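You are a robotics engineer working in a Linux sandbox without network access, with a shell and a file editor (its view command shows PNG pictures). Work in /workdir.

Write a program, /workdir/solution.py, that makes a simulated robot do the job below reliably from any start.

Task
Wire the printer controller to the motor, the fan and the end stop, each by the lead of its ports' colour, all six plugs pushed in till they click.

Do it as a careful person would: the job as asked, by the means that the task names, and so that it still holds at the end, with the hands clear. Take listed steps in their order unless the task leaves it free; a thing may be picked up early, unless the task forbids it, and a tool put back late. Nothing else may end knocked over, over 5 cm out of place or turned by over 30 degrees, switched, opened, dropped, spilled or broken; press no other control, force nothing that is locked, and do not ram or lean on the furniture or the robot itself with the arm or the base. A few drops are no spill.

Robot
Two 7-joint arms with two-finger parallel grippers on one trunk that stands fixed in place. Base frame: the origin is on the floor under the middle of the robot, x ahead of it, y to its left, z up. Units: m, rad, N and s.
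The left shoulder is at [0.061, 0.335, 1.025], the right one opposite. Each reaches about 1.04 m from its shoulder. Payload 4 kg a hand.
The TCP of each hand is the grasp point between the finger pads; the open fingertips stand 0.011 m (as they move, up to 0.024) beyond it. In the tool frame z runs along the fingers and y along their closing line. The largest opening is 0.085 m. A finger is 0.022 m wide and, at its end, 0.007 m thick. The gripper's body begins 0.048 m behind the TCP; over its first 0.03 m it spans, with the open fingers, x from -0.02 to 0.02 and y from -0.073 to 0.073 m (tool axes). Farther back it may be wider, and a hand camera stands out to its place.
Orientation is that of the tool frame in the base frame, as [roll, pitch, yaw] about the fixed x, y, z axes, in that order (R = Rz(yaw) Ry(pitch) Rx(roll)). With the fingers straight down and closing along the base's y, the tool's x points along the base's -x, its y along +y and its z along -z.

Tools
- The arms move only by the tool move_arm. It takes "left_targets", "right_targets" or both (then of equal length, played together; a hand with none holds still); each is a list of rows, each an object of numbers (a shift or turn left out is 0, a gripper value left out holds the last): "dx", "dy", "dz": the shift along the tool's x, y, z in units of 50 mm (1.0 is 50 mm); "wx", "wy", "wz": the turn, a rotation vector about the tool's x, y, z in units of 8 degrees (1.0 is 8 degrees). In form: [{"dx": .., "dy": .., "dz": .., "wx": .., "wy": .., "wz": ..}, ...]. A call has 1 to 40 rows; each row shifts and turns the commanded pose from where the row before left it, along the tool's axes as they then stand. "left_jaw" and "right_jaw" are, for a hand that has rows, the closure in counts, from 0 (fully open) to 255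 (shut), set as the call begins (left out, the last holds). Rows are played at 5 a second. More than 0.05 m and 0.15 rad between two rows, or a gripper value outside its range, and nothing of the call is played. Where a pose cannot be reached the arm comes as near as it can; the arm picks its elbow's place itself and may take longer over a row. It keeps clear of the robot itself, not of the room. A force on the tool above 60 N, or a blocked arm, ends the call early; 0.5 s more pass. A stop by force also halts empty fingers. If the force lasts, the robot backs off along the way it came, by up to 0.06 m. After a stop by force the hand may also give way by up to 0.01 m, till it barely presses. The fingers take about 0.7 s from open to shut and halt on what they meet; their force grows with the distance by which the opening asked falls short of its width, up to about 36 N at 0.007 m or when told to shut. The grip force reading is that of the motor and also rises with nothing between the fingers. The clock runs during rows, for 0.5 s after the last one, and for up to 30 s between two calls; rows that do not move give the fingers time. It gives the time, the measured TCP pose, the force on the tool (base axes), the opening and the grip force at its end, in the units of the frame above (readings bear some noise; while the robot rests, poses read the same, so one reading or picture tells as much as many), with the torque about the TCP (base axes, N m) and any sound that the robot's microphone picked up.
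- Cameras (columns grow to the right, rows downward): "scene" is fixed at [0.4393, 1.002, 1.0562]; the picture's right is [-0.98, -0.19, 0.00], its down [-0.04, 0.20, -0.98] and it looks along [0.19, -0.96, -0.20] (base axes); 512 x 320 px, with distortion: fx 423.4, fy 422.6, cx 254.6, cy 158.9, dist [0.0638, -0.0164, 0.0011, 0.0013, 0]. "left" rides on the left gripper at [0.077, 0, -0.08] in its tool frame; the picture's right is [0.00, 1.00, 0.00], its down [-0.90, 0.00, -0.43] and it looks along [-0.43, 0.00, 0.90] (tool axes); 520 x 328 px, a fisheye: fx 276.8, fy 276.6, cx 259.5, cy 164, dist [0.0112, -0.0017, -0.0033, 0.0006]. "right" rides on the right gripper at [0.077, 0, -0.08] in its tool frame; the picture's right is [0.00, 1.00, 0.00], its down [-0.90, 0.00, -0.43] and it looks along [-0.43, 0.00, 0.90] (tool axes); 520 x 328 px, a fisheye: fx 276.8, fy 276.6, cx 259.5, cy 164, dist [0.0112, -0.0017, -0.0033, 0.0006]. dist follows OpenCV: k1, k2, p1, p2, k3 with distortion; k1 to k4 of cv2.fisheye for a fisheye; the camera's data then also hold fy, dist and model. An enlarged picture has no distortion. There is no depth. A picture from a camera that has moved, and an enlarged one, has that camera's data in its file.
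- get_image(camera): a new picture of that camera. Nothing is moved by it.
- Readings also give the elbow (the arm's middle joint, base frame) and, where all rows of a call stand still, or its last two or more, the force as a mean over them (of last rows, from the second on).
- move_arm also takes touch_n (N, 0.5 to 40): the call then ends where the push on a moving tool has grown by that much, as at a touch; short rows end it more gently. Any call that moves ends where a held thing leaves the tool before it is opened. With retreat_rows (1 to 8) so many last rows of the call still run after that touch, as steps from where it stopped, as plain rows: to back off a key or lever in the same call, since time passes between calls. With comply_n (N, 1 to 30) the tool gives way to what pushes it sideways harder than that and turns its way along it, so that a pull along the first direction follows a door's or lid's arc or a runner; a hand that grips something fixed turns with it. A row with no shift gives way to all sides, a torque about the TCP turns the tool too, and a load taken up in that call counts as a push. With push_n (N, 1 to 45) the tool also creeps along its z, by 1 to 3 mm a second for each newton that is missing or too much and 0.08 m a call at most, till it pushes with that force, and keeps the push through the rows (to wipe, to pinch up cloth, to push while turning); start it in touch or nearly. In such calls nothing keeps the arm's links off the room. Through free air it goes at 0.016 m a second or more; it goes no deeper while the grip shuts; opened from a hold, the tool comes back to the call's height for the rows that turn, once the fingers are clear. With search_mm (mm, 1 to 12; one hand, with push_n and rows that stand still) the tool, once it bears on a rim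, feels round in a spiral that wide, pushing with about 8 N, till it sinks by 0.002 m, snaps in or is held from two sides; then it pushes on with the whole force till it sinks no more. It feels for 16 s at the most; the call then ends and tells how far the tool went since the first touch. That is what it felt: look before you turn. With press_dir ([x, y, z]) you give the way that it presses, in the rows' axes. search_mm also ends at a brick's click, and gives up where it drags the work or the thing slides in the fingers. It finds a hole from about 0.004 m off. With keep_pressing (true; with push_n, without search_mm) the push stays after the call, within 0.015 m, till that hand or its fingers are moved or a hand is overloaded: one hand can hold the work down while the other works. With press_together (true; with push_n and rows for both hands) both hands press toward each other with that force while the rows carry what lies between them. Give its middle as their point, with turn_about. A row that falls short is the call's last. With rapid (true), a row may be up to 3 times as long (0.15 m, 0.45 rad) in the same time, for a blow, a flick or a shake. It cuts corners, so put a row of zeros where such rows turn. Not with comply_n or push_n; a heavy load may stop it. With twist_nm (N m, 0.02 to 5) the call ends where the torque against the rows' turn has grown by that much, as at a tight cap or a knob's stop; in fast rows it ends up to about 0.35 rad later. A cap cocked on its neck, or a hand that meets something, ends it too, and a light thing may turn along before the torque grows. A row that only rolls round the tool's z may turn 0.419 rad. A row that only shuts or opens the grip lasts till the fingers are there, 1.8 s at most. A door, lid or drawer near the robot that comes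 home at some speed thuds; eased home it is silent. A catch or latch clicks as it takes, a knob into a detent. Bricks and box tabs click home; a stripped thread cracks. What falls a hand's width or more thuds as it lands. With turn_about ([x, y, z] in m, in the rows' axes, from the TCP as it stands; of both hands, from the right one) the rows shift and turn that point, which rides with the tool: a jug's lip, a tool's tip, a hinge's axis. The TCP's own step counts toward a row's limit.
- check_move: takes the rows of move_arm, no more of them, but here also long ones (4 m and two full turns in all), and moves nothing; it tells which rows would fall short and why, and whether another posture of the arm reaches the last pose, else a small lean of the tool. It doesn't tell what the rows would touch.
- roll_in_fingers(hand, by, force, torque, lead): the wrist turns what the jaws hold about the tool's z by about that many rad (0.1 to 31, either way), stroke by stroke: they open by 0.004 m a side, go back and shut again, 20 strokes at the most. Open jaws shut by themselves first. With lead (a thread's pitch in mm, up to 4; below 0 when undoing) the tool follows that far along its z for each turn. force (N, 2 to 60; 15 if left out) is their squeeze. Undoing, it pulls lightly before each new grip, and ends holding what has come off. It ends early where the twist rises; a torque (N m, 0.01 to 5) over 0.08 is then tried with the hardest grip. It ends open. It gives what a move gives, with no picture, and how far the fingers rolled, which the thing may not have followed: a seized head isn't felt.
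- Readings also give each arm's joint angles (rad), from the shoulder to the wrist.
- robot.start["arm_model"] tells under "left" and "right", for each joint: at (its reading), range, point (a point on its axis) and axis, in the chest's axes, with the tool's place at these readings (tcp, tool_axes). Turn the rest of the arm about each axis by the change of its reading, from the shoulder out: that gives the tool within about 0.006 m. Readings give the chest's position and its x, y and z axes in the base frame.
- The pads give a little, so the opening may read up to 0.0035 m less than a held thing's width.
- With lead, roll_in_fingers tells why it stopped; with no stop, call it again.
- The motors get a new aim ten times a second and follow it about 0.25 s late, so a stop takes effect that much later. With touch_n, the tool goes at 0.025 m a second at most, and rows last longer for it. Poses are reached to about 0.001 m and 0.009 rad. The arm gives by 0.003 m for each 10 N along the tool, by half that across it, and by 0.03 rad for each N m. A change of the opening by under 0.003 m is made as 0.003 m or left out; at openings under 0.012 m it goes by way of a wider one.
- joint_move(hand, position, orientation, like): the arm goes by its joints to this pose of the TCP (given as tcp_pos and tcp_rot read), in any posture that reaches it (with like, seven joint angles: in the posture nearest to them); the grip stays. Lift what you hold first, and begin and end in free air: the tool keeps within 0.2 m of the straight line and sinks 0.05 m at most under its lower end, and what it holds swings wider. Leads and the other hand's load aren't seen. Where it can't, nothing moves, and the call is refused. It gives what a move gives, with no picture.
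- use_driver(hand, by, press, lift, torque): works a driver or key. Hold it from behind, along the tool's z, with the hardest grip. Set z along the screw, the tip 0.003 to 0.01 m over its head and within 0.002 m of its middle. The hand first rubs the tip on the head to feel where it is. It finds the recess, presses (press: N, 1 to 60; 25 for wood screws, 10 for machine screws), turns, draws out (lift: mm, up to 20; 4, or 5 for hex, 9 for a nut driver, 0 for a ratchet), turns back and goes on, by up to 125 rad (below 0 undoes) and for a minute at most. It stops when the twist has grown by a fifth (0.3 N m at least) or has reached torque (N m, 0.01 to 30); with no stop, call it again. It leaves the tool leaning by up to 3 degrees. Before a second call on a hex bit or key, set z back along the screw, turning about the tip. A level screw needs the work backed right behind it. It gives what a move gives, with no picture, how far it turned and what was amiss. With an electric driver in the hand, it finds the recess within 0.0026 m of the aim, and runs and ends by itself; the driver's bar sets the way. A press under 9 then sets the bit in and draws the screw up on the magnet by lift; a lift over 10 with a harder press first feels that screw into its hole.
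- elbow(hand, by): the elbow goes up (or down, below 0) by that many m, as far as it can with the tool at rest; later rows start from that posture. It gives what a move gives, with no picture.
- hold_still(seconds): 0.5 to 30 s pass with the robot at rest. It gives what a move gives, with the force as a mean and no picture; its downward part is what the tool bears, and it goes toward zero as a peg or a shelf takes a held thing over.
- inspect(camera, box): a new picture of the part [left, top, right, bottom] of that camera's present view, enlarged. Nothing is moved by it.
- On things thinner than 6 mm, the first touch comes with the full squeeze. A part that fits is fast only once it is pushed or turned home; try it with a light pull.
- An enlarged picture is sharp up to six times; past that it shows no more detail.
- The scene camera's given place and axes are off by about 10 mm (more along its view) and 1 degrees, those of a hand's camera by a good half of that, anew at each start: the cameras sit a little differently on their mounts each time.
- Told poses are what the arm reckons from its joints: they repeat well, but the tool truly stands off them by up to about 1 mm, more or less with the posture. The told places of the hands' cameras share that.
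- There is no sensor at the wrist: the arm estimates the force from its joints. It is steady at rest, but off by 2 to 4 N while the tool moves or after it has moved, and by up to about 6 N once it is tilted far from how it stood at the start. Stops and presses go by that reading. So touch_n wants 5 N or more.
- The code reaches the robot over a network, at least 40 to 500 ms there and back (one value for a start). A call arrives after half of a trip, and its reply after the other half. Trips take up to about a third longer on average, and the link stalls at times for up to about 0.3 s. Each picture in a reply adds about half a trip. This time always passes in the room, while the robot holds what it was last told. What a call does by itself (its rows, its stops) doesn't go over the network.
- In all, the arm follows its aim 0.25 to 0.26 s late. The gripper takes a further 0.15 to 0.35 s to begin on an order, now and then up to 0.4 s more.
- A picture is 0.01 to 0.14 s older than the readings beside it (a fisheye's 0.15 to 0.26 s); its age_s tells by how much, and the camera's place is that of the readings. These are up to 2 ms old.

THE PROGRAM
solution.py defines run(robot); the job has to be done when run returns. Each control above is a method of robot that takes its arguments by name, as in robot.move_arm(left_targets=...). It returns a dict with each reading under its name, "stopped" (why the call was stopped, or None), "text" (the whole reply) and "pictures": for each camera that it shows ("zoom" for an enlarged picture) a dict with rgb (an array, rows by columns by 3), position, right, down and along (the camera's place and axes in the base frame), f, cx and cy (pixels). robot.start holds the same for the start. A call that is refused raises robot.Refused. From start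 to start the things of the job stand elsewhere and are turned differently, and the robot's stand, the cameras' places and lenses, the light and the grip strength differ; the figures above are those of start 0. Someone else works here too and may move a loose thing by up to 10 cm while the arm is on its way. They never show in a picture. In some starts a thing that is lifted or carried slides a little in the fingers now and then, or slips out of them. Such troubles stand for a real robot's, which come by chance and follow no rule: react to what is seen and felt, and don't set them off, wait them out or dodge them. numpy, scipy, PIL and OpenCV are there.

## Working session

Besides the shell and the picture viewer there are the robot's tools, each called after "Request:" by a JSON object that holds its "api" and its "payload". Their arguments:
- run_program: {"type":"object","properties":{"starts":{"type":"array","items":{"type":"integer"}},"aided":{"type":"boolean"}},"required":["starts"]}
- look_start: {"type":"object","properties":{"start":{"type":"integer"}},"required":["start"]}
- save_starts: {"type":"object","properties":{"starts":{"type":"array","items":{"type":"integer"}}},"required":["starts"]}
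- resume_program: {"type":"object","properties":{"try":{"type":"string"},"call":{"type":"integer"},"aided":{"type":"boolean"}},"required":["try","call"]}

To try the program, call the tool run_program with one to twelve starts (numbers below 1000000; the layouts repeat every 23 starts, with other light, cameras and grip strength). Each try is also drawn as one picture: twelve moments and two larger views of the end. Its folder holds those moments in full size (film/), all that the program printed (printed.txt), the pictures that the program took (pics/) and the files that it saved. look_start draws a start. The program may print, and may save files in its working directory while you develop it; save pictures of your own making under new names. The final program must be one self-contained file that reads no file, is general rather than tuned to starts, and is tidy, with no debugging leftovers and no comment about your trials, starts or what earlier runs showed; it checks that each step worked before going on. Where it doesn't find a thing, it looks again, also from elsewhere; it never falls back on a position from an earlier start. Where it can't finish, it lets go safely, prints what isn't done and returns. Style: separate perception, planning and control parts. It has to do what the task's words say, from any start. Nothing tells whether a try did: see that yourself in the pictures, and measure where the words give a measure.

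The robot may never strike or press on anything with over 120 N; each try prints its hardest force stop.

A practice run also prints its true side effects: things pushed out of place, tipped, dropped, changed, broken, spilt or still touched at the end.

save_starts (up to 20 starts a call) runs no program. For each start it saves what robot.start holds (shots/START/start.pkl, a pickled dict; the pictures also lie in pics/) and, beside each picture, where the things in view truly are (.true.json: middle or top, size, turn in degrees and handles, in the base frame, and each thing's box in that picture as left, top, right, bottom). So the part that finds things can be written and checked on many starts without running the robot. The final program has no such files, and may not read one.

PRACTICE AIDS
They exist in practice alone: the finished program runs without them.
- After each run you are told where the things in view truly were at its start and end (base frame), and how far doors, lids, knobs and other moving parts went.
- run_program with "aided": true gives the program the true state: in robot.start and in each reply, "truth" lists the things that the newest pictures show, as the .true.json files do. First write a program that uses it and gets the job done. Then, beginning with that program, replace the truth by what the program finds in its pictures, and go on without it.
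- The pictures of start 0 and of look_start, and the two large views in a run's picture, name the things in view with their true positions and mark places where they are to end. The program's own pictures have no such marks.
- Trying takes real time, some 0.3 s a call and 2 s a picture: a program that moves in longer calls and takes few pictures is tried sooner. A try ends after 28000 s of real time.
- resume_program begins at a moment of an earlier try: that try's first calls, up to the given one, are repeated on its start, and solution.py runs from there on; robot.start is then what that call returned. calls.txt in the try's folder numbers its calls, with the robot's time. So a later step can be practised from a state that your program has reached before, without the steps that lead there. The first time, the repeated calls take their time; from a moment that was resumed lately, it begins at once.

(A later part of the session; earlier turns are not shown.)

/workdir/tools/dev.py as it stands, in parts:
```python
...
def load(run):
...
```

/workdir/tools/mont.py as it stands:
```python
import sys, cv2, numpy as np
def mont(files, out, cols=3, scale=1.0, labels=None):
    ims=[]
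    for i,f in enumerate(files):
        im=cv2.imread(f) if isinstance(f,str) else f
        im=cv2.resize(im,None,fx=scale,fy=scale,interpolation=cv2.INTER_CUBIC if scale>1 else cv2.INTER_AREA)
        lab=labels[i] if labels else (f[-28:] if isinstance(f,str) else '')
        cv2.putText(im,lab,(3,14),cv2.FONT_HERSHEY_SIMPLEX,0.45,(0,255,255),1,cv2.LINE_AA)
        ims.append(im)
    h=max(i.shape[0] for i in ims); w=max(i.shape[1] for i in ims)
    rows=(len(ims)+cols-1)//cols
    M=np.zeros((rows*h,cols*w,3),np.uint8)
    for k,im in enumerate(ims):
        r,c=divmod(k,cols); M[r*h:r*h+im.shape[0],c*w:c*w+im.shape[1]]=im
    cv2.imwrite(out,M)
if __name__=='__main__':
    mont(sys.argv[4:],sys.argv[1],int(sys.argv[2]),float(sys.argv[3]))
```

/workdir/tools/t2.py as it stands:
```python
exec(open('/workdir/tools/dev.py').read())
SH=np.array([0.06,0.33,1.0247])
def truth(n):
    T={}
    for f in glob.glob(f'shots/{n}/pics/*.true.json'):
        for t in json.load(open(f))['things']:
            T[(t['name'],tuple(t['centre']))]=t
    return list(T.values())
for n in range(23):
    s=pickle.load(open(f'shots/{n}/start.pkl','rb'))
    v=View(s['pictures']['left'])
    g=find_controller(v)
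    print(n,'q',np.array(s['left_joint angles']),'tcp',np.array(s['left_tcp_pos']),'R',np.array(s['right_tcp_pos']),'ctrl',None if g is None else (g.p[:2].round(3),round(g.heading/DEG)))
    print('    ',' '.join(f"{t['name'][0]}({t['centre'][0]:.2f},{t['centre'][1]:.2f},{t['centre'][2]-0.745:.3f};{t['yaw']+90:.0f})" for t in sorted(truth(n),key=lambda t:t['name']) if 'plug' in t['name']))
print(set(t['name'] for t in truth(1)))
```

```bash
cd /workdir && cat tools/devtail.py tools/brief.sh tools/dev.py tools/ed.py; ls runs runs/014_start9 runs/014_start9/film; sh tools/brief.sh 014_start9 | cut -c1-220 | head -80
```

```text
# ======== development tracing (not part of the final program)
import pickle as _pickle, traceback as _tb, time as _time, functools as _ft
np.set_printoptions(precision=2, suppress=True, linewidth=200)
_out = None
_depth = [0]
_n = [0]
def _say(*a):
    global _out
    if _out is None: _out = open('out.txt', 'w')
    print('  ' * _depth[0], *a, file=_out, flush=True)
def _f(x):
    if isinstance(x, Pose):
        e = Rotation.from_matrix(x.R).as_euler('xyz', degrees=True)
        return f"<{x.p*1000} {e.round(1)}>"
    if isinstance(x, Plug): return f"Plug({x.colour} {_f(x.pose)} s={x.score:.2f})"
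    if isinstance(x, Port): return f"{x.box}/{x.colour}"
    if isinstance(x, Style): return f"Style(back {x.back/MM:.1f} lean {x.lean/DEG:.0f} roll {x.roll/DEG:.0f} gap {x.gap/MM:.1f} h {x.height/MM:.0f})"
    if isinstance(x, Grip): return f"Grip({_f(x.style)} cost {x.cost:.2f} stretch {stretch(x.hand):.3f} {_f(x.hand)})"
    if isinstance(x, Row): return 'Row' if _quiet[0] else 'Row ' + ' '.join(f"{k}{_f(v)}" for k, v in x.boxes.items())
    if isinstance(x, View): return f'V{getattr(x,"n","")}'
    if isinstance(x, (Job, Arm, Surroundings)): return ''
    if isinstance(x, (list, tuple)): return '[' + ', '.join(_f(y) for y in x) + ']' if len(x) < 13 else f'[{len(x)} items]'
    if isinstance(x, np.ndarray): return str((x * 1000).round(2)) if x.size < 30 else 'array'
    if isinstance(x, float): return f"{x:.4f}"
    return str(x)[:80]
_quiet = [False]
def _trace(owner, name, args=True):
    f = getattr(owner, name) if owner else globals()[name]
    @_ft.wraps(f)
    def g(*a, **k):
        _quiet[0] = True
        head = name + '(' + (' '.join(_f(x) for x in a) + ' ' + ' '.join(f'{q}={_f(v)}' for q, v in k.items()) if args else '') + ')'
        _quiet[0] = False
        if owner: _say('>', head)
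        _depth[0] += 1
        t = _time.process_time()
        try: r = f(*a, **k)
        except Exception as e:
            _depth[0] -= 1; _say('!', name, repr(e)); raise
        _depth[0] -= 1
        if not owner and name == 'direct_grip' and not a[3]: return r
        if not owner: _say('=', head, '->', _f(r), f'{_time.process_time()-t:.1f}s')
        elif r is not None: _say('<', name, _f(r))
        return r
    if owner: setattr(owner, name, g)
    else: globals()[name] = g
for _name in [n for n in vars(Job) if callable(vars(Job)[n]) and not n.startswith('_') and n not in ('look_from', 'report', 'travel', 'work', 'finish', 'step')]: _trace(Job, _name)
for _name in ('find_controller', 'find_row', 'calibrate', 'find_plugs', 'direct_grip', 'moving_grip', 'locate_loose', 'cable_grip', 'free_spot', 'next_plug', 'locate_in_port', 'tug_shift'):
    if _name in globals(): _trace(None, _name, _name in ('locate_in_port',))
_log = []
class _Spy:
    def __init__(s, robot): s._r = robot; s.start = robot.start; s.Refused = robot.Refused; s.calls = 0; s.last = robot.start
    def __getattr__(s, name):
        f = getattr(s._r, name)
        def g(**k):
            s.calls += 1
            try: r = f(**k)
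            except Exception as e:
                _say('REFUSED', name, e); raise
            if name in ('get_image', 'inspect'):
                _n[0] = s.calls
                _log.append(dict(call=s.calls, picture=list(r['pictures'].values())[0], tcp=tcp(s.last, 'left').vector(), opening=s.last['left_opening'],
                                 mount=_job[0].arm.mount.vector(), row=_row()))
                _say(f'#{s.calls}', name, k.get('box', ''))
                return r
            s.last = r
            extra = [l[:170] for l in r['text'].split('\n') if not l.startswith(('right', 'chest', 'left_', 'clock', 'left joints'))]
            opts = {q: (np.round(v, 2).tolist() if q == 'press_dir' else v) for q, v in k.items() if q not in ('left_targets', 'right_targets', 'position', 'orientation', 'like')}
            _say(f'#{s.calls}', f"t{r['clock']:.0f}", name[:4], len(k.get('left_targets', [])), opts or '', _f(tcp(r, 'left')), 'F', r['left_force'], 'o', round(r['left_opening'] * 1000, 1),
                 'q', np.round(r['left_joint angles'], 1).tolist(), *extra)
            return r
        return g
_job = [None]
def _row():
    row = _job[0].row
    return row and (dict((k, v.vector()) for k, v in row.boxes.items()), [p.filled for p in row.ports])
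_init = Job.__init__
def _init2(self, robot):
    _job[0] = self; _init(self, robot)
Job.__init__ = _init2
_vinit = View.__init__
def _vinit2(self, *a, **k):
    _vinit(self, *a, **k); self.n = _n[0]
View.__init__ = _vinit2
_run = run
def run(robot):
    try:
        (globals().get('experiment') or _run)(_Spy(robot))
    except Exception:
        _say(_tb.format_exc()); print(_tb.format_exc()[-600:])
    finally:
        _pickle.dump(_log, open('log.pkl', 'wb'))
# usage: brief.sh run  -- one line per decision
grep -E '> pick|! |> transfer|> tug|tug_shift|free_spot|heard|REFUSED|< look_in_hand.*s=0\.[0-6]|> push_home.*True|locate_in_port.*s=0|Error' runs/$1*/out.txt | grep -v -E '! (wire|pick|insert|transfer|lay_down|tug) .*(came down|hand was stopped|slip|not seen|slid)' | sed -E 's/ q \[[^]]*\]//; s/^ +//; s/Plug\(/(/g; s/ +/ /g; s/Grip\(Style//; s/74[56]\.[0-9]+ ?\] \[ ?-?0\. -?0\.//g; s/stopped in row.*/STOP/; s/\) stretch.*//; s/(stretch [0-9.]+).*/\1/; s/move [0-9]+ \{.touch_n.: ([0-9]+)\}/T\1/' | cut -c1-${2:-170}
tail -1 runs/$1*/printed.txt
import sys, glob, json, pickle, os
sys.path.insert(0,'/workdir/tools')
from mont import mont
exec(''.join(open(f).read() for f in sorted(glob.glob('/workdir/src/*.py'))))
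np.set_printoptions(precision=2,suppress=True,linewidth=160)
def overlay(view,plug,reach=0.5e-3,zoom=1):
    im=np.ascontiguousarray(view.rgb[...,::-1].astype(np.uint8))
    pts,edge,n,clear=plug_edges(view,plug.colour,plug.pose,reach)
    for p,e,c in zip(view.project(plug.pose(pts)),edge,clear):
        cv2.circle(im,tuple((e*16).astype(int)),24,(0,255,0) if c else (255,0,255),-1,cv2.LINE_AA,4)
        cv2.circle(im,tuple((p*16).astype(int)),12,(0,0,0),-1,cv2.LINE_AA,4)
    return im
def fmt(pose): 
    v=pose.vector(); return f"{v[:3]*1000} {np.degrees(v[3:])}"
def load(run):
    d=glob.glob(f'/workdir/runs/{run}*')[0]; L={}
    for e in pickle.load(open(d+'/log.pkl','rb')):
        e['view']=View(e['picture'],Pose.from_vector(e['mount'])); e['hand']=Pose.from_vector(e['tcp'])
        if e['row']:
            r=Row({k:Pose.from_vector(v) for k,v in e['row'][0].items()})
            for p,f in zip(r.ports,e['row'][1]): p.filled=f
            e['row']=r
        L[e['call']]=e
    return L
def bgr(view): return np.ascontiguousarray(view.rgb[...,::-1].astype(np.uint8))
def eul(pose): return f"{pose.p*1000} {Rotation.from_matrix(pose.R).as_euler('xyz',degrees=True)}"
def sheet(L,ks,name='a',cols=4,w=400,h=320):
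    ims=[]
    for k in ks:
        im=bgr(L[k]['view']) if not isinstance(k,np.ndarray) else k
        s=min(w/im.shape[1],h/im.shape[0]); im=cv2.resize(im,None,fx=s,fy=s,interpolation=cv2.INTER_AREA)
        im=cv2.copyMakeBorder(im,0,h-im.shape[0],0,w-im.shape[1],cv2.BORDER_CONSTANT)
        if not isinstance(k,np.ndarray): cv2.putText(im,str(k),(5,20),0,0.7,(0,0,255),2)
        ims.append(im)
    while len(ims)%cols: ims.append(ims[0]*0)
    cv2.imwrite(f'/workdir/view/{name}.png',np.vstack([np.hstack(ims[i:i+cols]) for i in range(0,len(ims),cols)]))
def sub(path,*pairs):
    s=open(path).read()
    for a,b in pairs:
        assert s.count(a)==1,(s.count(a),a)
        s=s.replace(a,b)
    open(path,'w').write(s)
def swap(path,start,end,new):
    s=open(path).read()
    assert s.count(start)==1,(s.count(start),start)
    i=s.index(start); j=s.index(end,i+len(start)) if end else len(s)
    open(path,'w').write(s[:i]+new+s[j:])
A,B,C,D=['/workdir/src/'+n for n in ('a_head.py','b_perception.py','c_planning.py','d_control.py')]
runs:
002_start1
004_start2
005_start2
006_start2
007_start2
008_start2
009_start2
010_start2
011_start0
011_start1
011_start4
011_start9
012_start1
012_start9
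013_start1
013_start9
014_start1
014_start9

runs/014_start9:
calls.txt
film
film.png
log.pkl
out.txt
pics
printed.txt
solution.py

runs/014_start9/film:
00_0s.png
01_34s.png
02_57s.png
03_83s.png
04_116s.png
05_146s.png
06_201s.png
07_255s.png
08_315s.png
09_391s.png
10_488s.png
11_578s.png
> pick( (yellow <[852.08 175.49  73.1]> s=0.95) (back 16.5 lean 0 roll -17 gap 2.5 h 0) cost 2.22 stretch 0.709
! draw_out Setback("the plug did not come out of the controller's yellow port")
! insert Setback("the plug did not come out of the controller's yellow port")
! look_closely Setback('the hand was stopped on its way')
! look_closely Setback('the hand was stopped on its way')
! look_closely Setback('the hand was stopped on its way')
! look_closely Setback('the hand was stopped on its way')
! look_closely Setback('the hand was stopped on its way')
> pick( (red <[609.13 222.28  75.2]> s=0.99) (back 16.5 lean 12 roll 0 gap 5.0 h 1) cost 0.00 stretch 0.562
#151 t298 T21 <[619.9 226.9 796.2] [-179.9 10.9 -90.6]> F [2.0, -13.5, -2.7] o 12.8 heard: snap stops so far: 10
> transfer( controller/red <[620.08 247.79 774.24] [ 0. 0. 89.9]> fan/red )
#160 t320 T40 <[610.7 200.4 788.4] [-145.6 9.8 -83.4]> F [1.0, -1.3, -0.9] o 16.7 heard: pop stops so far: 10
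#167 t342 T21 <[750.8 226.7 788.1] [-145.9 9.3 -84. ]> F [0.3, -12.5, 0.8] o 16.7 heard: snap stops so far: 10
> pick( (blue <[395.94 129.13  106.7]> s=0.93) (back 16.5 lean 12 roll 0 gap 5.0 h 1) cost 0.00 stretch 0.460
#194 t398 T21 <[459.8 227.1 796.1] [-179.9 11. -90.4]> F [0.8, -15.6, -3.7] o 18.0 heard: snap stops so far: 10
! look_closely Setback('the hand was stopped on its way')
> pick( (blue <[524.15 193.95  91.3]> s=0.96) (back 16.5 lean 12 roll 0 gap 5.0 h 1) cost 0.00 stretch 0.518
#232 t474 T21 <[570. 226.9 796.7] [-179.8 11. -90.6]> F [0.9, -15.0, 2.2] o 18.0 heard: snap stops so far: 11
> pick( (red <[579.82 199.9  115.8]> s=1.00) (back 16.5 lean 12 roll 0 gap 5.0 h 1) cost 0.13 stretch 0.596
#257 t525 T21 <[619.8 225.7 796.3] [-179.9 10.8 -90.5]> F [-0.1, -12.3, -2.1] o 12.8 heard: snap stops so far: 11
! look_closely Setback('the hand was stopped on its way')
! look_closely Setback('the hand was stopped on its way')
Not done: the controller's yellow port, the end stop's yellow port.
```

View /workdir/runs/014_start9/film.png

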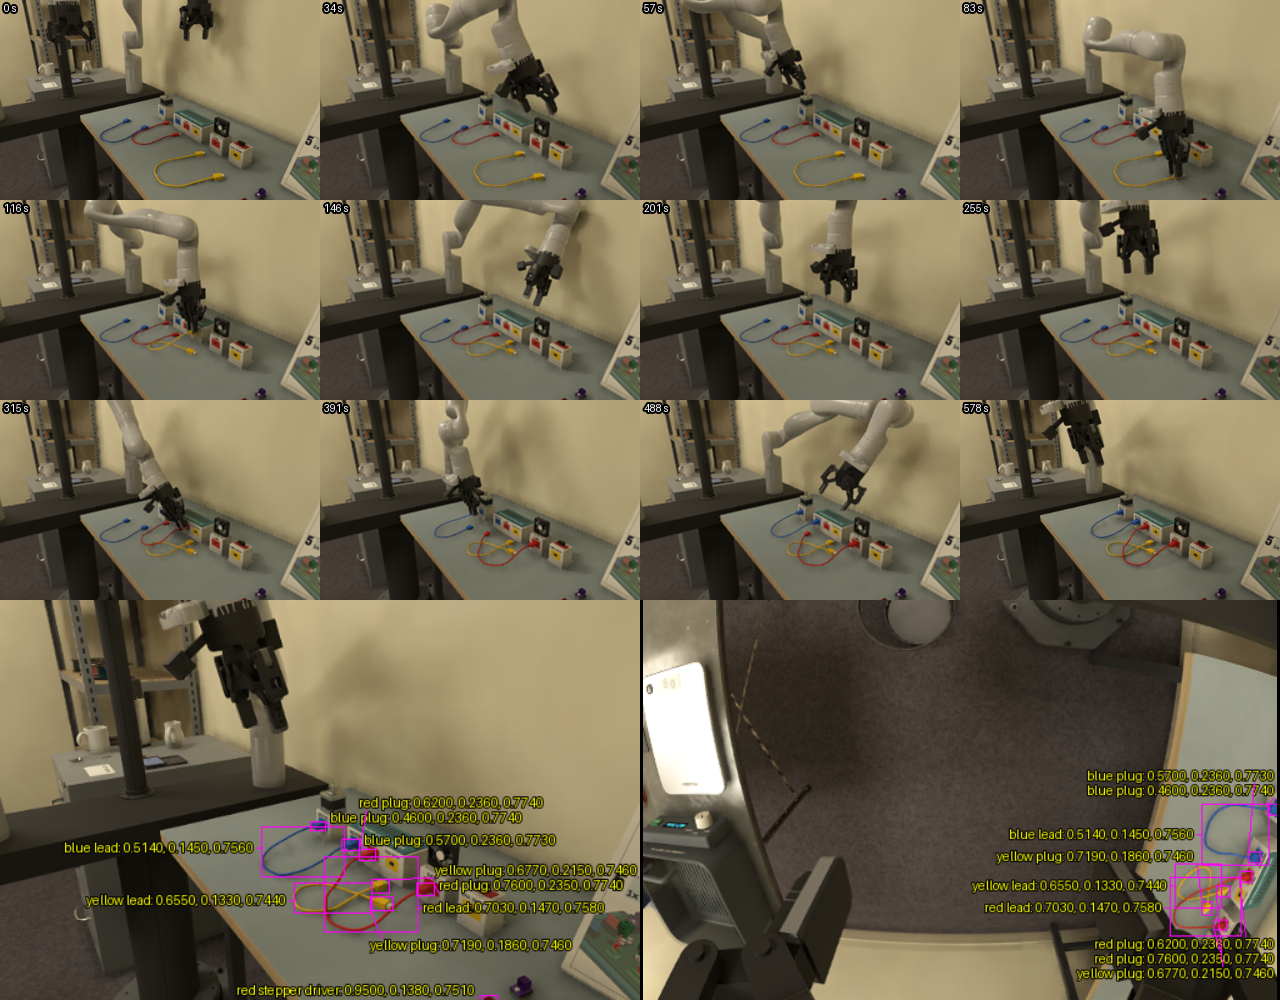

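```bash
cd /workdir && cat runs/014_start9/printed.txt | cut -c1-400 | head -60; ls shots/9 shots/9/pics; python3 -c "
import json,glob
for f in sorted(glob.glob('shots/9/pics/*.true.json'))[:1]:
    d=json.load(open(f)); print(json.dumps(d)[:3500])
"
```

```text
Setback: the plug did not come out of the controller's yellow port.
Setback: the hand was stopped on its way.
Setback: the hand was stopped on its way.
Setback: the hand was stopped on its way.
Setback: the hand was stopped on its way.
Setback: the hand was stopped on its way.
Setback: the hand was stopped on its way.
Setback: the hand was stopped on its way.
Setback: the hand was stopped on its way.
Not done: the controller's yellow port, the end stop's yellow port.
shots/9:
pics
start.pkl

shots/9/pics:
000_left.json
000_left.png
000_left.true.json
000_right.json
000_right.png
000_right.true.json
000_scene.json
000_scene.png
000_scene.true.json
{"time_s": 0.0, "things": [{"name": "blue lead", "centre": [0.474, 0.043, 0.743], "corners": [[0.523, 0.011, 0.742], [0.499, 0.132, 0.745], [0.404, 0.103, 0.745], [0.452, -0.01, 0.742]], "top_z": 0.745, "box": [29, 46, 101, 129]}, {"name": "blue plug", "centre": [0.399, 0.119, 0.745], "size": [0.018, 0.011, 0.037], "yaw": 17.0, "tilt": 90, "foot_top_z": [0.74, 0.751], "box": [71, 37, 93, 56]}, {"name": "blue plug", "centre": [0.495, 0.148, 0.745], "size": [0.018, 0.011, 0.037], "yaw": 17.0, "tilt": 90, "foot_top_z": [0.74, 0.751], "box": [93, 94, 113, 111]}, {"name": "red lead", "centre": [0.551, 0.131, 0.743], "corners": [[0.59, 0.083, 0.742], [0.602, 0.196, 0.745], [0.505, 0.221, 0.745], [0.531, 0.079, 0.742]], "top_z": 0.745, "box": [72, 103, 142, 164]}, {"name": "red plug", "centre": [0.51, 0.237, 0.745], "size": [0.013, 0.011, 0.037], "yaw": -15.0, "tilt": 90, "foot_top_z":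 [0.74, 0.751], "box": [141, 103, 165, 116]}, {"name": "red plug", "centre": [0.606, 0.212, 0.745], "size": [0.013, 0.011, 0.037], "yaw": -15.0, "tilt": 90, "foot_top_z": [0.74, 0.751], "box": [136, 159, 155, 171]}, {"name": "yellow lead", "centre": [0.769, 0.09, 0.743], "corners": [[0.844, 0.15, 0.745], [0.739, 0.181, 0.745], [0.719, 0.061, 0.742], [0.795, 0.037, 0.742]], "top_z": 0.746, "box": [86, 210, 127, 250]}, {"name": "yellow plug", "centre": [0.744, 0.197, 0.745], "size": [0.016, 0.011, 0.037], "yaw": -17.0, "tilt": 90, "foot_top_z": [0.74, 0.751]}, {"name": "yellow plug", "centre": [0.849, 0.165, 0.745], "size": [0.016, 0.011, 0.037], "yaw": -17.0, "tilt": 90, "foot_top_z": [0.74, 0.751], "box": [152, 262, 159, 272]}]}
```

```bash
cd /workdir && grep -n -E 'leant|stopped in row' runs/014_start*/out.txt | cut -c1-330 | head -40
```

```text
runs/014_start1/out.txt:81:     #53 t128 move 21 {'touch_n': 21} <[665.4 320.7 797. ] [-164.5    4.4  -89.1]> F [0.3, -0.7, 1.7] o 16.3 q [0.7, 1.2, 1.4, 1.6, 1.7, -1.2, -0.7] stopped in row 20 (left hand): the force on the tool changed by as much as was asked; the commanded pose now lies on the row's line, as far along as the t
runs/014_start1/out.txt:95:     #61 t156 move 5 {'push_n': 22, 'search_mm': 4, 'press_dir': [-1.0, -0.01, 0.03]} <[668.6 330.4 802.1] [-173.4   -8.   -90.7]> F [-1.6, 0.7, 2.2] o 15.6 q [0.5, 1.2, 1.3, 1.4, 1.8, -1.4, -0.8] the left tool went since the first touch: [0.0011, 0.0095, 0.0066] stopped in row 5 (left hand): it sank a
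runs/014_start1/out.txt:267:   #150 t386 move 16 {'left_jaw': 0} <[559.2 307.2 869.5] [170.6  -5.6 -79.7]> F [1.4, 0.8, 0.6] o 85.2 q [-0.6, 1.1, -1.2, 1.4, 0.8, 1.4, 0.8] the left upper arm leant on something, up to 21 N stops so far: 1 stopped in row 7 (left hand): the arm was blocked (upper arm on something outside); the comm
runs/014_start1/out.txt:271:     #151 t388 move 6 {'left_jaw': 0} <[559.2 307.  869.7] [170.6  -5.6 -79.7]> F [1.3, 0.9, 0.7] o 85.2 q [-0.6, 1.1, -1.2, 1.4, 0.8, 1.4, 0.8] the left upper arm leant on something, up to 11 N stops so far: 1
runs/014_start1/out.txt:272:     #152 t390 move 7  <[565.7 313.9 910. ] [170.5  -5.5 -79.6]> F [-1.6, 0.7, 0.5] o 85.2 q [-0.6, 1.0, -1.2, 1.3, 0.8, 1.5, 0.8] the left upper arm leant on something, up to 11 N stops so far: 1
runs/014_start1/out.txt:291:   #161 t407 move 14 {'left_jaw': 0} <[574.3 258.1 900. ] [-170.8   -0.8 -130.3]> F [0.4, -0.1, 1.7] o 85.2 q [-0.6, 1.0, -1.3, 1.6, 1.0, 1.2, 1.4] the left upper arm leant on something, up to 46 N stops so far: 2 stopped in row 8 (left hand): the arm was blocked (upper arm on something outside); the 
runs/014_start1/out.txt:374:   #201 t498 move 15 {'left_jaw': 0} <[627.6 281.  883.8] [-168.3    0.2 -144.9]> F [-1.6, 0.8, 1.5] o 85.2 q [-0.6, 1.0, -1.2, 1.4, 0.9, 1.2, 1.9] the left upper arm leant on something, up to 39 N stops so far: 3 stopped in row 10 (left hand): the arm was blocked (upper arm on something outside); the
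runs/014_start1/out.txt:403:   #214 t524 move 15 {'left_jaw': 0} <[623.7 289.1 882.4] [-165.9   -0.2 -145.3]> F [0.5, -0.2, 1.7] o 85.2 q [-0.6, 1.0, -1.1, 1.5, 0.8, 1.0, 2.0] the left upper arm leant on something, up to 43 N stops so far: 4 stopped in row 10 (left hand): the arm was blocked (upper arm on something outside); the
runs/014_start1/out.txt:432:   #227 t552 move 15 {'left_jaw': 0} <[621.4 293.  883.1] [-162.9   -0.7 -145.4]> F [-0.4, 2.0, 1.8] o 85.2 q [-0.6, 0.9, -1.0, 1.5, 0.6, 0.9, 2.1] the left upper arm leant on something, up to 43 N stops so far: 5 stopped in row 10 (left hand): the arm was blocked (upper arm on something outside); the
runs/014_start1/out.txt:461:   #240 t578 move 15 {'left_jaw': 0} <[618.6 299.5 881.2] [-159.8   -0.7 -146.4]> F [-1.2, 8.3, 0.9] o 85.2 q [-0.7, 0.9, -1.0, 1.5, 0.6, 0.9, 2.2] the left upper arm leant on something, up to 85 N hardest press of base, trunk or arm so far: 81 N stops so far: 6 stopped in row 11 (left hand): the arm 
runs/014_start1/out.txt:465:     #241 t580 move 6 {'left_jaw': 0} <[618.1 297.2 882.6] [-159.6   -0.7 -146.7]> F [-1.2, 2.4, 3.5] o 85.2 q [-0.7, 0.9, -1.0, 1.5, 0.6, 0.9, 2.2] the left upper arm leant on something, up to 32 N hardest press of base, trunk or arm so far: 81 N stops so far: 6
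runs/014_start1/out.txt:466:     #242 t582 move 7  <[613.2 298.8 903.3] [-159.6   -0.6 -147.3]> F [0.2, 0.9, 1.9] o 85.2 q [-0.7, 0.9, -1.0, 1.5, 0.5, 0.9, 2.2] the left upper arm leant on something, up to 60 N hardest press of base, trunk or arm so far: 81 N stops so far: 7 stopped in row 5 (left hand): the arm was blocked (upp
runs/014_start1/out.txt:468:   #243 t586 move 15 {'left_jaw': 0} <[566.3 346.7 891.1] [179.9  -0.2 -89.5]> F [-0.2, 0.0, 1.0] o 85.2 q [-0.4, 0.7, -0.6, 1.5, 0.4, 1.1, 1.3] the left upper arm leant on something, up to 15 N hardest press of base, trunk or arm so far: 81 N stops so far: 7
runs/014_start1/out.txt:490:   #253 t605 move 15 {'left_jaw': 0} <[616.3 304.8 882.7] [-158.2   -1.5 -146.2]> F [0.0, 1.7, 1.4] o 85.2 q [-0.7, 0.8, -0.9, 1.6, 0.4, 0.8, 2.3] the left upper arm leant on something, up to 44 N hardest press of base, trunk or arm so far: 81 N stops so far: 8 stopped in row 11 (left hand): the arm w
runs/014_start1/out.txt:519:   #266 t632 move 15 {'left_jaw': 0} <[614.2 312.8 881.7] [-156.    -2.1 -146.3]> F [-0.5, 2.6, 1.4] o 85.2 q [-0.7, 0.8, -0.8, 1.6, 0.3, 0.8, 2.4] the left upper arm leant on something, up to 40 N hardest press of base, trunk or arm so far: 81 N stops so far: 9 stopped in row 12 (left hand): the arm 
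runs/014_start1/out.txt:548:   #279 t660 move 15 {'left_jaw': 0} <[612.1 319.  882.1] [-153.3   -2.4 -147.3]> F [-1.6, 1.7, 2.0] o 85.2 q [-0.7, 0.8, -0.8, 1.6, 0.1, 0.7, 2.6] the left upper arm leant on something, up to 47 N hardest press of base, trunk or arm so far: 81 N stops so far: 10 stopped in row 12 (left hand): the arm
runs/014_start9/out.txt:116:   #69 t146 move 15 {'left_jaw': 0} <[701.3 282.7 894.9] [-146.3   -3.1 -163.1]> F [0.3, 1.6, 0.3] o 85.1 q [0.2, 1.0, 0.8, 1.1, 1.9, -1.6, 0.4] the left wrist leant on something, up to 19 N stops so far: 1 stopped in row 14 (left hand): the arm was blocked (hand on something outside); the commanded p
runs/014_start9/out.txt:121:     #71 t149 move 6  <[695.7 280.5 907.4] [-146.1   -3.9 -163.9]> F [1.4, 0.6, -0.4] o 85.1 q [0.2, 1.0, 0.8, 1.1, 1.9, -1.6, 0.4] the left wrist leant on something, up to 34 N stops so far: 2 stopped in row 4 (left hand): the arm was blocked; the commanded pose is now the measured one
runs/014_start9/out.txt:123:   #72 t153 move 18 {'left_jaw': 0} <[671.1 245.9 905.3] [179.8   0.  -90.3]> F [0.8, -0.1, -1.1] o 85.1 q [0.6, 1.1, 1.2, 1.0, 2.2, -1.6, -1.2] the left wrist leant on something, up to 9 N stops so far: 2
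runs/014_start9/out.txt:145:   #82 t170 move 15 {'left_jaw': 0} <[710.1 278.3 895.4] [-146.1   -3.5 -168.4]> F [1.3, 1.1, -0.2] o 85.1 q [0.1, 1.0, 0.7, 1.0, 2.0, -1.6, 0.4] the left wrist leant on something, up to 27 N stops so far: 3 stopped in row 14 (left hand): the arm was blocked; the commanded pose is now the measured one
runs/014_start9/out.txt:149:     #83 t172 move 6 {'left_jaw': 0} <[709.2 278.7 894.8] [-146.2   -3.5 -168.3]> F [1.1, 0.9, 0.1] o 84.7 q [0.1, 1.0, 0.7, 1.0, 2.0, -1.6, 0.4] the left wrist leant on something, up to 5 N stops so far: 3
runs/014_start9/out.txt:150:     #84 t173 move 6  <[707.4 277.  904.3] [-146.    -3.9 -169. ]> F [0.8, 2.0, 0.0] o 85.1 q [0.1, 1.0, 0.7, 1.0, 2.0, -1.6, 0.3] the left wrist leant on something, up to 22 N stops so far: 4 stopped in row 3 (left hand): the arm was blocked (hand on something outside); the commanded pose is now the 
runs/014_start9/out.txt:174:   #95 t194 move 15 {'left_jaw': 0} <[699.6 279.6 894.6] [-145.7   -3.6 -162.9]> F [2.6, 0.2, 0.2] o 84.7 q [0.1, 0.9, 0.6, 1.1, 2.1, -1.4, 0.3] the left wrist leant on something, up to 22 N stops so far: 5 stopped in row 14 (left hand): the arm was blocked; the commanded pose is now the measured one
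runs/014_start9/out.txt:178:     #96 t196 move 6 {'left_jaw': 0} <[699.8 279.6 894.6] [-145.7   -3.5 -162.9]> F [2.6, 0.6, 0.6] o 84.7 q [0.1, 0.9, 0.6, 1.1, 2.1, -1.4, 0.3] the left wrist leant on something, up to 4 N stops so far: 5
runs/014_start9/out.txt:179:     #97 t197 move 6  <[697.8 278.1 900.3] [-145.5   -3.7 -163.4]> F [2.7, 0.1, 0.0] o 85.1 q [0.1, 0.9, 0.6, 1.1, 2.1, -1.4, 0.3] the left wrist leant on something, up to 33 N stops so far: 6 stopped in row 3 (left hand): the arm was blocked; the commanded pose is now the measured one
runs/014_start9/out.txt:181:   #98 t201 move 18 {'left_jaw': 0} <[670.8 245.3 906.5] [179.8   0.2 -90. ]> F [0.9, -0.3, -1.8] o 85.1 q [0.5, 1.0, 1.0, 1.0, 2.3, -1.5, -1.3] the left wrist leant on something, up to 6 N stops so far: 6
runs/014_start9/out.txt:203:   #108 t218 move 15 {'left_jaw': 0} <[709.4 274.6 898.1] [-145.2   -3.5 -168.9]> F [1.2, 0.9, -0.3] o 85.1 q [0.0, 1.0, 0.5, 1.0, 2.1, -1.5, 0.3] the left wrist leant on something, up to 34 N stops so far: 7 stopped in row 14 (left hand): the arm was blocked; the commanded pose is now the measured on
runs/014_start9/out.txt:207:     #109 t220 move 6 {'left_jaw': 0} <[709.  275.2 896.9] [-145.4   -3.6 -168.8]> F [1.1, 1.0, -0.3] o 85.1 q [0.0, 1.0, 0.5, 1.0, 2.1, -1.5, 0.3] the left wrist leant on something, up to 6 N stops so far: 7
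runs/014_start9/out.txt:208:     #110 t221 move 7  <[706.  273.8 903.7] [-145.2   -4.  -169.5]> F [1.4, 0.7, -0.1] o 85.1 q [0.0, 1.0, 0.5, 1.0, 2.1, -1.5, 0.3] the left wrist leant on something, up to 35 N stops so far: 8 stopped in row 4 (left hand): the arm was blocked; the commanded pose is now the measured one
runs/014_start9/out.txt:210:   #111 t225 move 19 {'left_jaw': 0} <[670.6 245.5 906.4] [179.8  -0.1 -90.2]> F [1.3, 0.3, -1.2] o 84.7 q [0.5, 1.0, 1.0, 1.0, 2.3, -1.5, -1.3] the left wrist leant on something, up to 6 N stops so far: 8
runs/014_start9/out.txt:232:   #121 t242 move 15 {'left_jaw': 0} <[707.5 282.1 891.9] [-146.9   -3.7 -167.3]> F [1.0, 1.1, 0.4] o 84.7 q [0.0, 1.0, 0.5, 1.0, 2.1, -1.5, 0.3] the left wrist leant on something, up to 49 N stops so far: 9 stopped in row 14 (left hand): the arm was blocked; the commanded pose is now the measured one
runs/014_start9/out.txt:237:     #123 t245 move 6  <[705.1 280.6 901.1] [-146.7   -4.  -168.1]> F [0.8, 0.8, 0.2] o 84.7 q [0.0, 1.0, 0.5, 1.0, 2.2, -1.5, 0.3] the left wrist leant on something, up to 29 N stops so far: 10 stopped in row 3 (left hand): the arm was blocked; the commanded pose is now the measured one
runs/014_start9/out.txt:239:   #124 t249 move 19 {'left_jaw': 0} <[669.8 245.2 906.3] [179.9   0.  -90.3]> F [0.1, -0.2, -1.7] o 84.7 q [0.5, 1.0, 1.0, 1.0, 2.4, -1.5, -1.3] the left wrist leant on something, up to 5 N stops so far: 10
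runs/014_start9/out.txt:390:   #202 t417 move 15 {'left_jaw': 0} <[703.9 233.5 889. ] [-162.4    2.2 -159.1]> F [0.4, -0.6, -1.2] o 84.7 q [-0.3, 0.9, -0.7, 1.1, 0.3, 1.0, 2.5] the left upper arm leant on something, up to 34 N stops so far: 11 stopped in row 10 (left hand): the arm was blocked (upper arm on something outside); t
runs/014_start9/out.txt:514:   #265 t543 move 15 {'left_jaw': 0} <[710.8 243.7 889.7] [-160.3    1.1 -164.6]> F [2.0, -0.6, -0.2] o 84.7 q [-0.3, 1.0, -0.6, 1.0, 0.2, 1.1, 2.7] the left upper arm leant on something, up to 31 N stops so far: 12 stopped in row 11 (left hand): the arm was blocked (upper arm on something outside); t
runs/014_start9/out.txt:536:   #276 t564 move 15 {'left_jaw': 0} <[701.6 253.1 891.6] [-155.9   -0.4 -160.7]> F [1.5, 0.3, -0.7] o 84.7 q [-0.3, 0.9, -0.5, 1.1, -0.1, 1.0, 2.8] the left upper arm leant on something, up to 33 N stops so far: 13 stopped in row 12 (left hand): the arm was blocked (upper arm on something outside); t
```

```bash
cd /workdir && python3 -c "
import cv2,numpy as np
ims=[]
for s in range(23):
    im=cv2.imread(f'shots/{s}/pics/000_scene.png'); im=cv2.resize(im,(384,240),interpolation=cv2.INTER_AREA); cv2.putText(im,str(s),(5,20),0,0.7,(0,0,255),2); ims.append(im)
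ims.append(ims[0]*0)
cv2.imwrite('view/a.png',np.vstack([np.hstack(ims[i:i+4]) for i in range(0,24,4)]))
"; python3 tools/t2.py | cut -c1-220
```

```text
0 q [ 0.18  0.37  0.78  1.49 -0.26  1.4  -2.53] tcp [0.47 0.48 1.05] R [0.38 0.02 1.03] ctrl None
     b(0.73,0.47,0.000;27) b(0.78,0.38,0.000;27) r(0.71,0.28,0.000;1) r(0.71,0.18,0.000;1) y(0.58,0.24,0.001;-11) y(0.56,0.13,0.000;-11)
1 q [ 0.67  0.56  1.37  1.59 -0.55  1.45 -2.4 ] tcp [0.48 0.4  1.03] R [0.38 0.02 1.08] ctrl (array([0.62, 0.35]), 90)
     b(0.51,0.23,0.000;91) b(0.61,0.23,0.001;91) r(0.54,0.28,0.000;100) r(0.64,0.30,0.000;100) y(0.75,0.29,0.000;111) y(0.85,0.33,0.000;111)
2 q [ 0.68  0.39  1.17  1.53 -0.36  1.46 -2.63] tcp [0.47 0.38 1.07] R [ 0.37 -0.04  1.05] ctrl (array([0.74, 0.29]), -1)
     b(0.72,0.52,0.000;-8) b(0.71,0.42,0.000;-8) r(0.70,0.35,0.000;-7) r(0.69,0.25,0.000;-7) y(0.67,0.11,0.000;-17) y(0.64,0.00,0.000;-17)
3 q [-0.06  0.31  0.54  1.31 -0.16  1.56 -2.56] tcp [0.46 0.51 1.11] R [0.38 0.03 1.05] ctrl (array([0.61, 0.35]), 89)
     b(0.40,0.29,0.000;61) b(0.49,0.24,0.001;63) r(0.49,0.32,0.000;66) r(0.58,0.28,0.000;66) y(0.65,0.24,0.000;85) y(0.76,0.23,0.000;85)
4 q [ 0.23  0.12  0.58  1.55 -0.07  1.5  -2.79] tcp [0.41 0.43 1.11] R [0.38 0.02 1.01] ctrl (array([0.75, 0.3 ]), -4)
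     b(0.67,0.45,0.000;-31) b(0.62,0.36,0.000;-31) r(0.68,0.32,0.000;-3) r(0.68,0.22,0.001;-3) y(0.68,0.27,0.000;36) y(0.75,0.18,0.000;36)
5 q [-2.16 -0.34 -1.57  1.56 -0.34  1.58 -2.55] tcp [0.4  0.37 1.11] R [ 0.45 -0.09  1.08] ctrl (array([0.61, 0.25]), 90)
     b(0.41,0.28,0.000;76) b(0.51,0.26,0.000;76) r(0.59,0.22,0.000;76) r(0.69,0.19,0.000;76) y(0.63,0.16,0.000;98) y(0.73,0.16,0.000;101)
6 q [ 0.04  0.59  0.83  1.28 -0.43  1.45 -2.39] tcp [0.53 0.54 1.02] R [ 0.37 -0.04  1.08] ctrl None
     b(0.56,0.34,0.000;21) b(0.60,0.25,0.001;21) r(0.70,0.26,0.000;12) r(0.72,0.17,0.000;11) y(0.72,0.13,0.000;-1) y(0.71,0.02,0.000;-1)
7 q [ 0.47  0.4   0.9   1.53 -0.32  1.36 -2.69] tcp [0.49 0.39 1.03] R [ 0.46 -0.04  1.  ] ctrl None
     b(0.66,0.47,0.000;30) b(0.71,0.38,0.000;30) r(0.65,0.35,0.000;-1) r(0.64,0.25,0.000;-1) y(0.62,0.10,0.000;33) y(0.68,0.01,0.000;33)
8 q [ 0.51  0.44  0.91  1.51 -0.35  1.36 -2.71] tcp [0.51 0.37 1.03] R [ 0.38 -0.02  1.08] ctrl (array([0.61, 0.3 ]), 89)
     b(0.55,0.16,0.000;98) b(0.65,0.18,0.000;98) r(0.54,0.25,0.000;87) r(0.64,0.24,0.001;87) y(0.73,0.26,0.000;100) y(0.84,0.27,0.000;100)
9 q [ 0.46  0.36  0.9   1.48 -0.28  1.43 -2.7 ] tcp [0.48 0.4  1.06] R [ 0.37 -0.04  1.04] ctrl (array([0.61, 0.25]), 90)
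     b(0.40,0.12,0.000;107) b(0.49,0.15,0.000;107) r(0.51,0.24,0.000;75) r(0.61,0.21,0.000;75) y(0.74,0.20,0.000;73) y(0.85,0.17,0.000;73)
10 q [ 0.04  0.26  0.53  1.46 -0.13  1.45 -2.65] tcp [0.45 0.47 1.08] R [ 0.38 -0.02  1.09] ctrl (array([0.62, 0.36]), 90)
     b(0.45,0.24,0.000;108) b(0.54,0.27,0.000;108) r(0.59,0.26,0.001;63) r(0.69,0.23,0.000;62) y(0.77,0.20,0.000;121) y(0.86,0.26,0.000;121)
11 q [ 0.08  0.39  0.63  1.5  -0.23  1.33 -2.57] tcp [0.48 0.48 1.03] R [ 0.38 -0.03  1.08] ctrl None
     b(0.69,0.49,0.000;-38) b(0.63,0.41,0.000;-38) r(0.68,0.28,0.000;28) r(0.73,0.19,0.000;28) y(0.70,0.11,0.000;-2) y(0.70,-0.00,0.000;-2)
12 q [ 0.46  0.5   1.22  1.36 -0.47  1.59 -2.44] tcp [0.49 0.45 1.09] R [0.38 0.   1.03] ctrl None
     b(0.64,0.45,0.001;36) b(0.72,0.36,0.000;30) r(0.69,0.40,0.000;3) r(0.69,0.30,0.000;4) y(0.70,0.14,0.000;14) y(0.73,0.04,0.000;14)
13 q [ 0.07  0.06  0.21  1.6  -0.01  1.49 -3.  ] tcp [0.4  0.37 1.11] R [ 0.46 -0.06  1.02] ctrl (array([0.61, 0.25]), 91)
     b(0.41,0.28,0.000;68) b(0.50,0.25,0.000;68) r(0.58,0.17,0.000;111) r(0.68,0.21,0.000;111) y(0.77,0.20,0.000;97) y(0.88,0.22,0.000;97)
14 q [ 0.37  0.29  0.83  1.51 -0.22  1.44 -2.67] tcp [0.46 0.42 1.07] R [ 0.5  -0.51  1.06] ctrl None
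     b(0.71,0.54,0.000;-11) b(0.69,0.44,0.000;-11) r(0.66,0.32,0.000;17) r(0.69,0.23,0.000;17) y(0.73,0.11,0.000;-21) y(0.69,0.01,0.000;-21)
15 q [ 0.21  0.47  0.87  1.46 -0.36  1.38 -2.46] tcp [0.5  0.48 1.03] R [ 0.38 -0.02  1.04] ctrl None
     b(0.64,0.37,0.000;-17) b(0.61,0.27,0.001;-18) r(0.66,0.33,0.000;1) r(0.66,0.23,0.000;1) y(0.71,0.15,0.000;-8) y(0.70,0.04,0.000;-8)
16 q [-0.23  0.21 -0.37  1.47  0.08  1.47  2.99] tcp [0.45 0.3  1.1 ] R [ 0.38 -0.03  1.03] ctrl (array([0.61, 0.26]), 90)
     b(0.43,0.18,0.000;54) b(0.52,0.12,0.000;54) r(0.61,0.14,0.000;102) r(0.71,0.16,0.000;102) y(0.73,0.07,0.000;125) y(0.82,0.14,0.000;125)
17 q [ 0.64  0.16  0.98  1.6  -0.14  1.45 -2.79] tcp [0.42 0.39 1.09] R [ 0.38 -0.02  1.06] ctrl (array([0.62, 0.36]), 90)
     b(0.44,0.25,0.000;79) b(0.54,0.23,0.001;80) r(0.55,0.30,0.000;63) r(0.64,0.26,0.000;63) y(0.78,0.32,0.000;111) y(0.88,0.36,0.000;111)
18 q [ 0.43  0.46  0.99  1.29 -0.38  1.59 -2.64] tcp [0.52 0.4  1.09] R [ 0.38 -0.03  1.08] ctrl (array([0.62, 0.25]), 89)
     b(0.41,0.12,0.000;108) b(0.50,0.14,0.000;109) r(0.56,0.17,0.000;79) r(0.65,0.15,0.000;79) y(0.75,0.23,0.000;54) y(0.84,0.16,0.000;54)
19 q [-0.05  0.13  0.47  1.52 -0.06  1.5  -2.62] tcp [0.39 0.49 1.11] R [ 0.37 -0.03  1.09] ctrl (array([0.61, 0.35]), 91)
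     b(0.39,0.29,0.000;105) b(0.49,0.31,0.000;105) r(0.63,0.33,0.000;103) r(0.72,0.35,0.000;103) y(0.72,0.23,0.001;111) y(0.82,0.27,0.000;111)
20 q [ 0.45  0.44  1.01  1.64 -0.39  1.28 -2.51] tcp [0.48 0.43 1.  ] R [ 0.38 -0.03  1.07] ctrl None
     b(0.71,0.47,0.000;0) b(0.71,0.37,0.000;0) r(0.66,0.41,0.000;-3) r(0.65,0.31,0.000;-3) y(0.63,0.10,0.000;34) y(0.69,0.01,0.000;34)
21 q [ 0.38  0.25  0.53  1.47 -0.13  1.46 -2.99] tcp [0.47 0.34 1.09] R [ 0.45 -0.08  1.05] ctrl (array([0.62, 0.25]), 90)
     b(0.41,0.27,0.000;81) b(0.51,0.25,0.000;81) r(0.59,0.18,0.000;119) r(0.68,0.23,0.000;119) y(0.77,0.20,0.000;87) y(0.88,0.19,0.000;87)
22 q [ 0.62  0.42  1.27  1.64 -0.41  1.38 -2.44] tcp [0.45 0.43 1.04] R [0.38 0.01 1.09] ctrl (array([0.62, 0.31]), 90)
     b(0.40,0.30,0.000;62) b(0.49,0.25,0.000;62) r(0.54,0.25,0.000;97) r(0.64,0.26,0.000;97) y(0.75,0.20,0.000;85) y(0.86,0.19,0.000;85)
{'blue plug', 'blue lead', 'yellow lead', 'red plug', 'yellow plug', 'red lead'}
```

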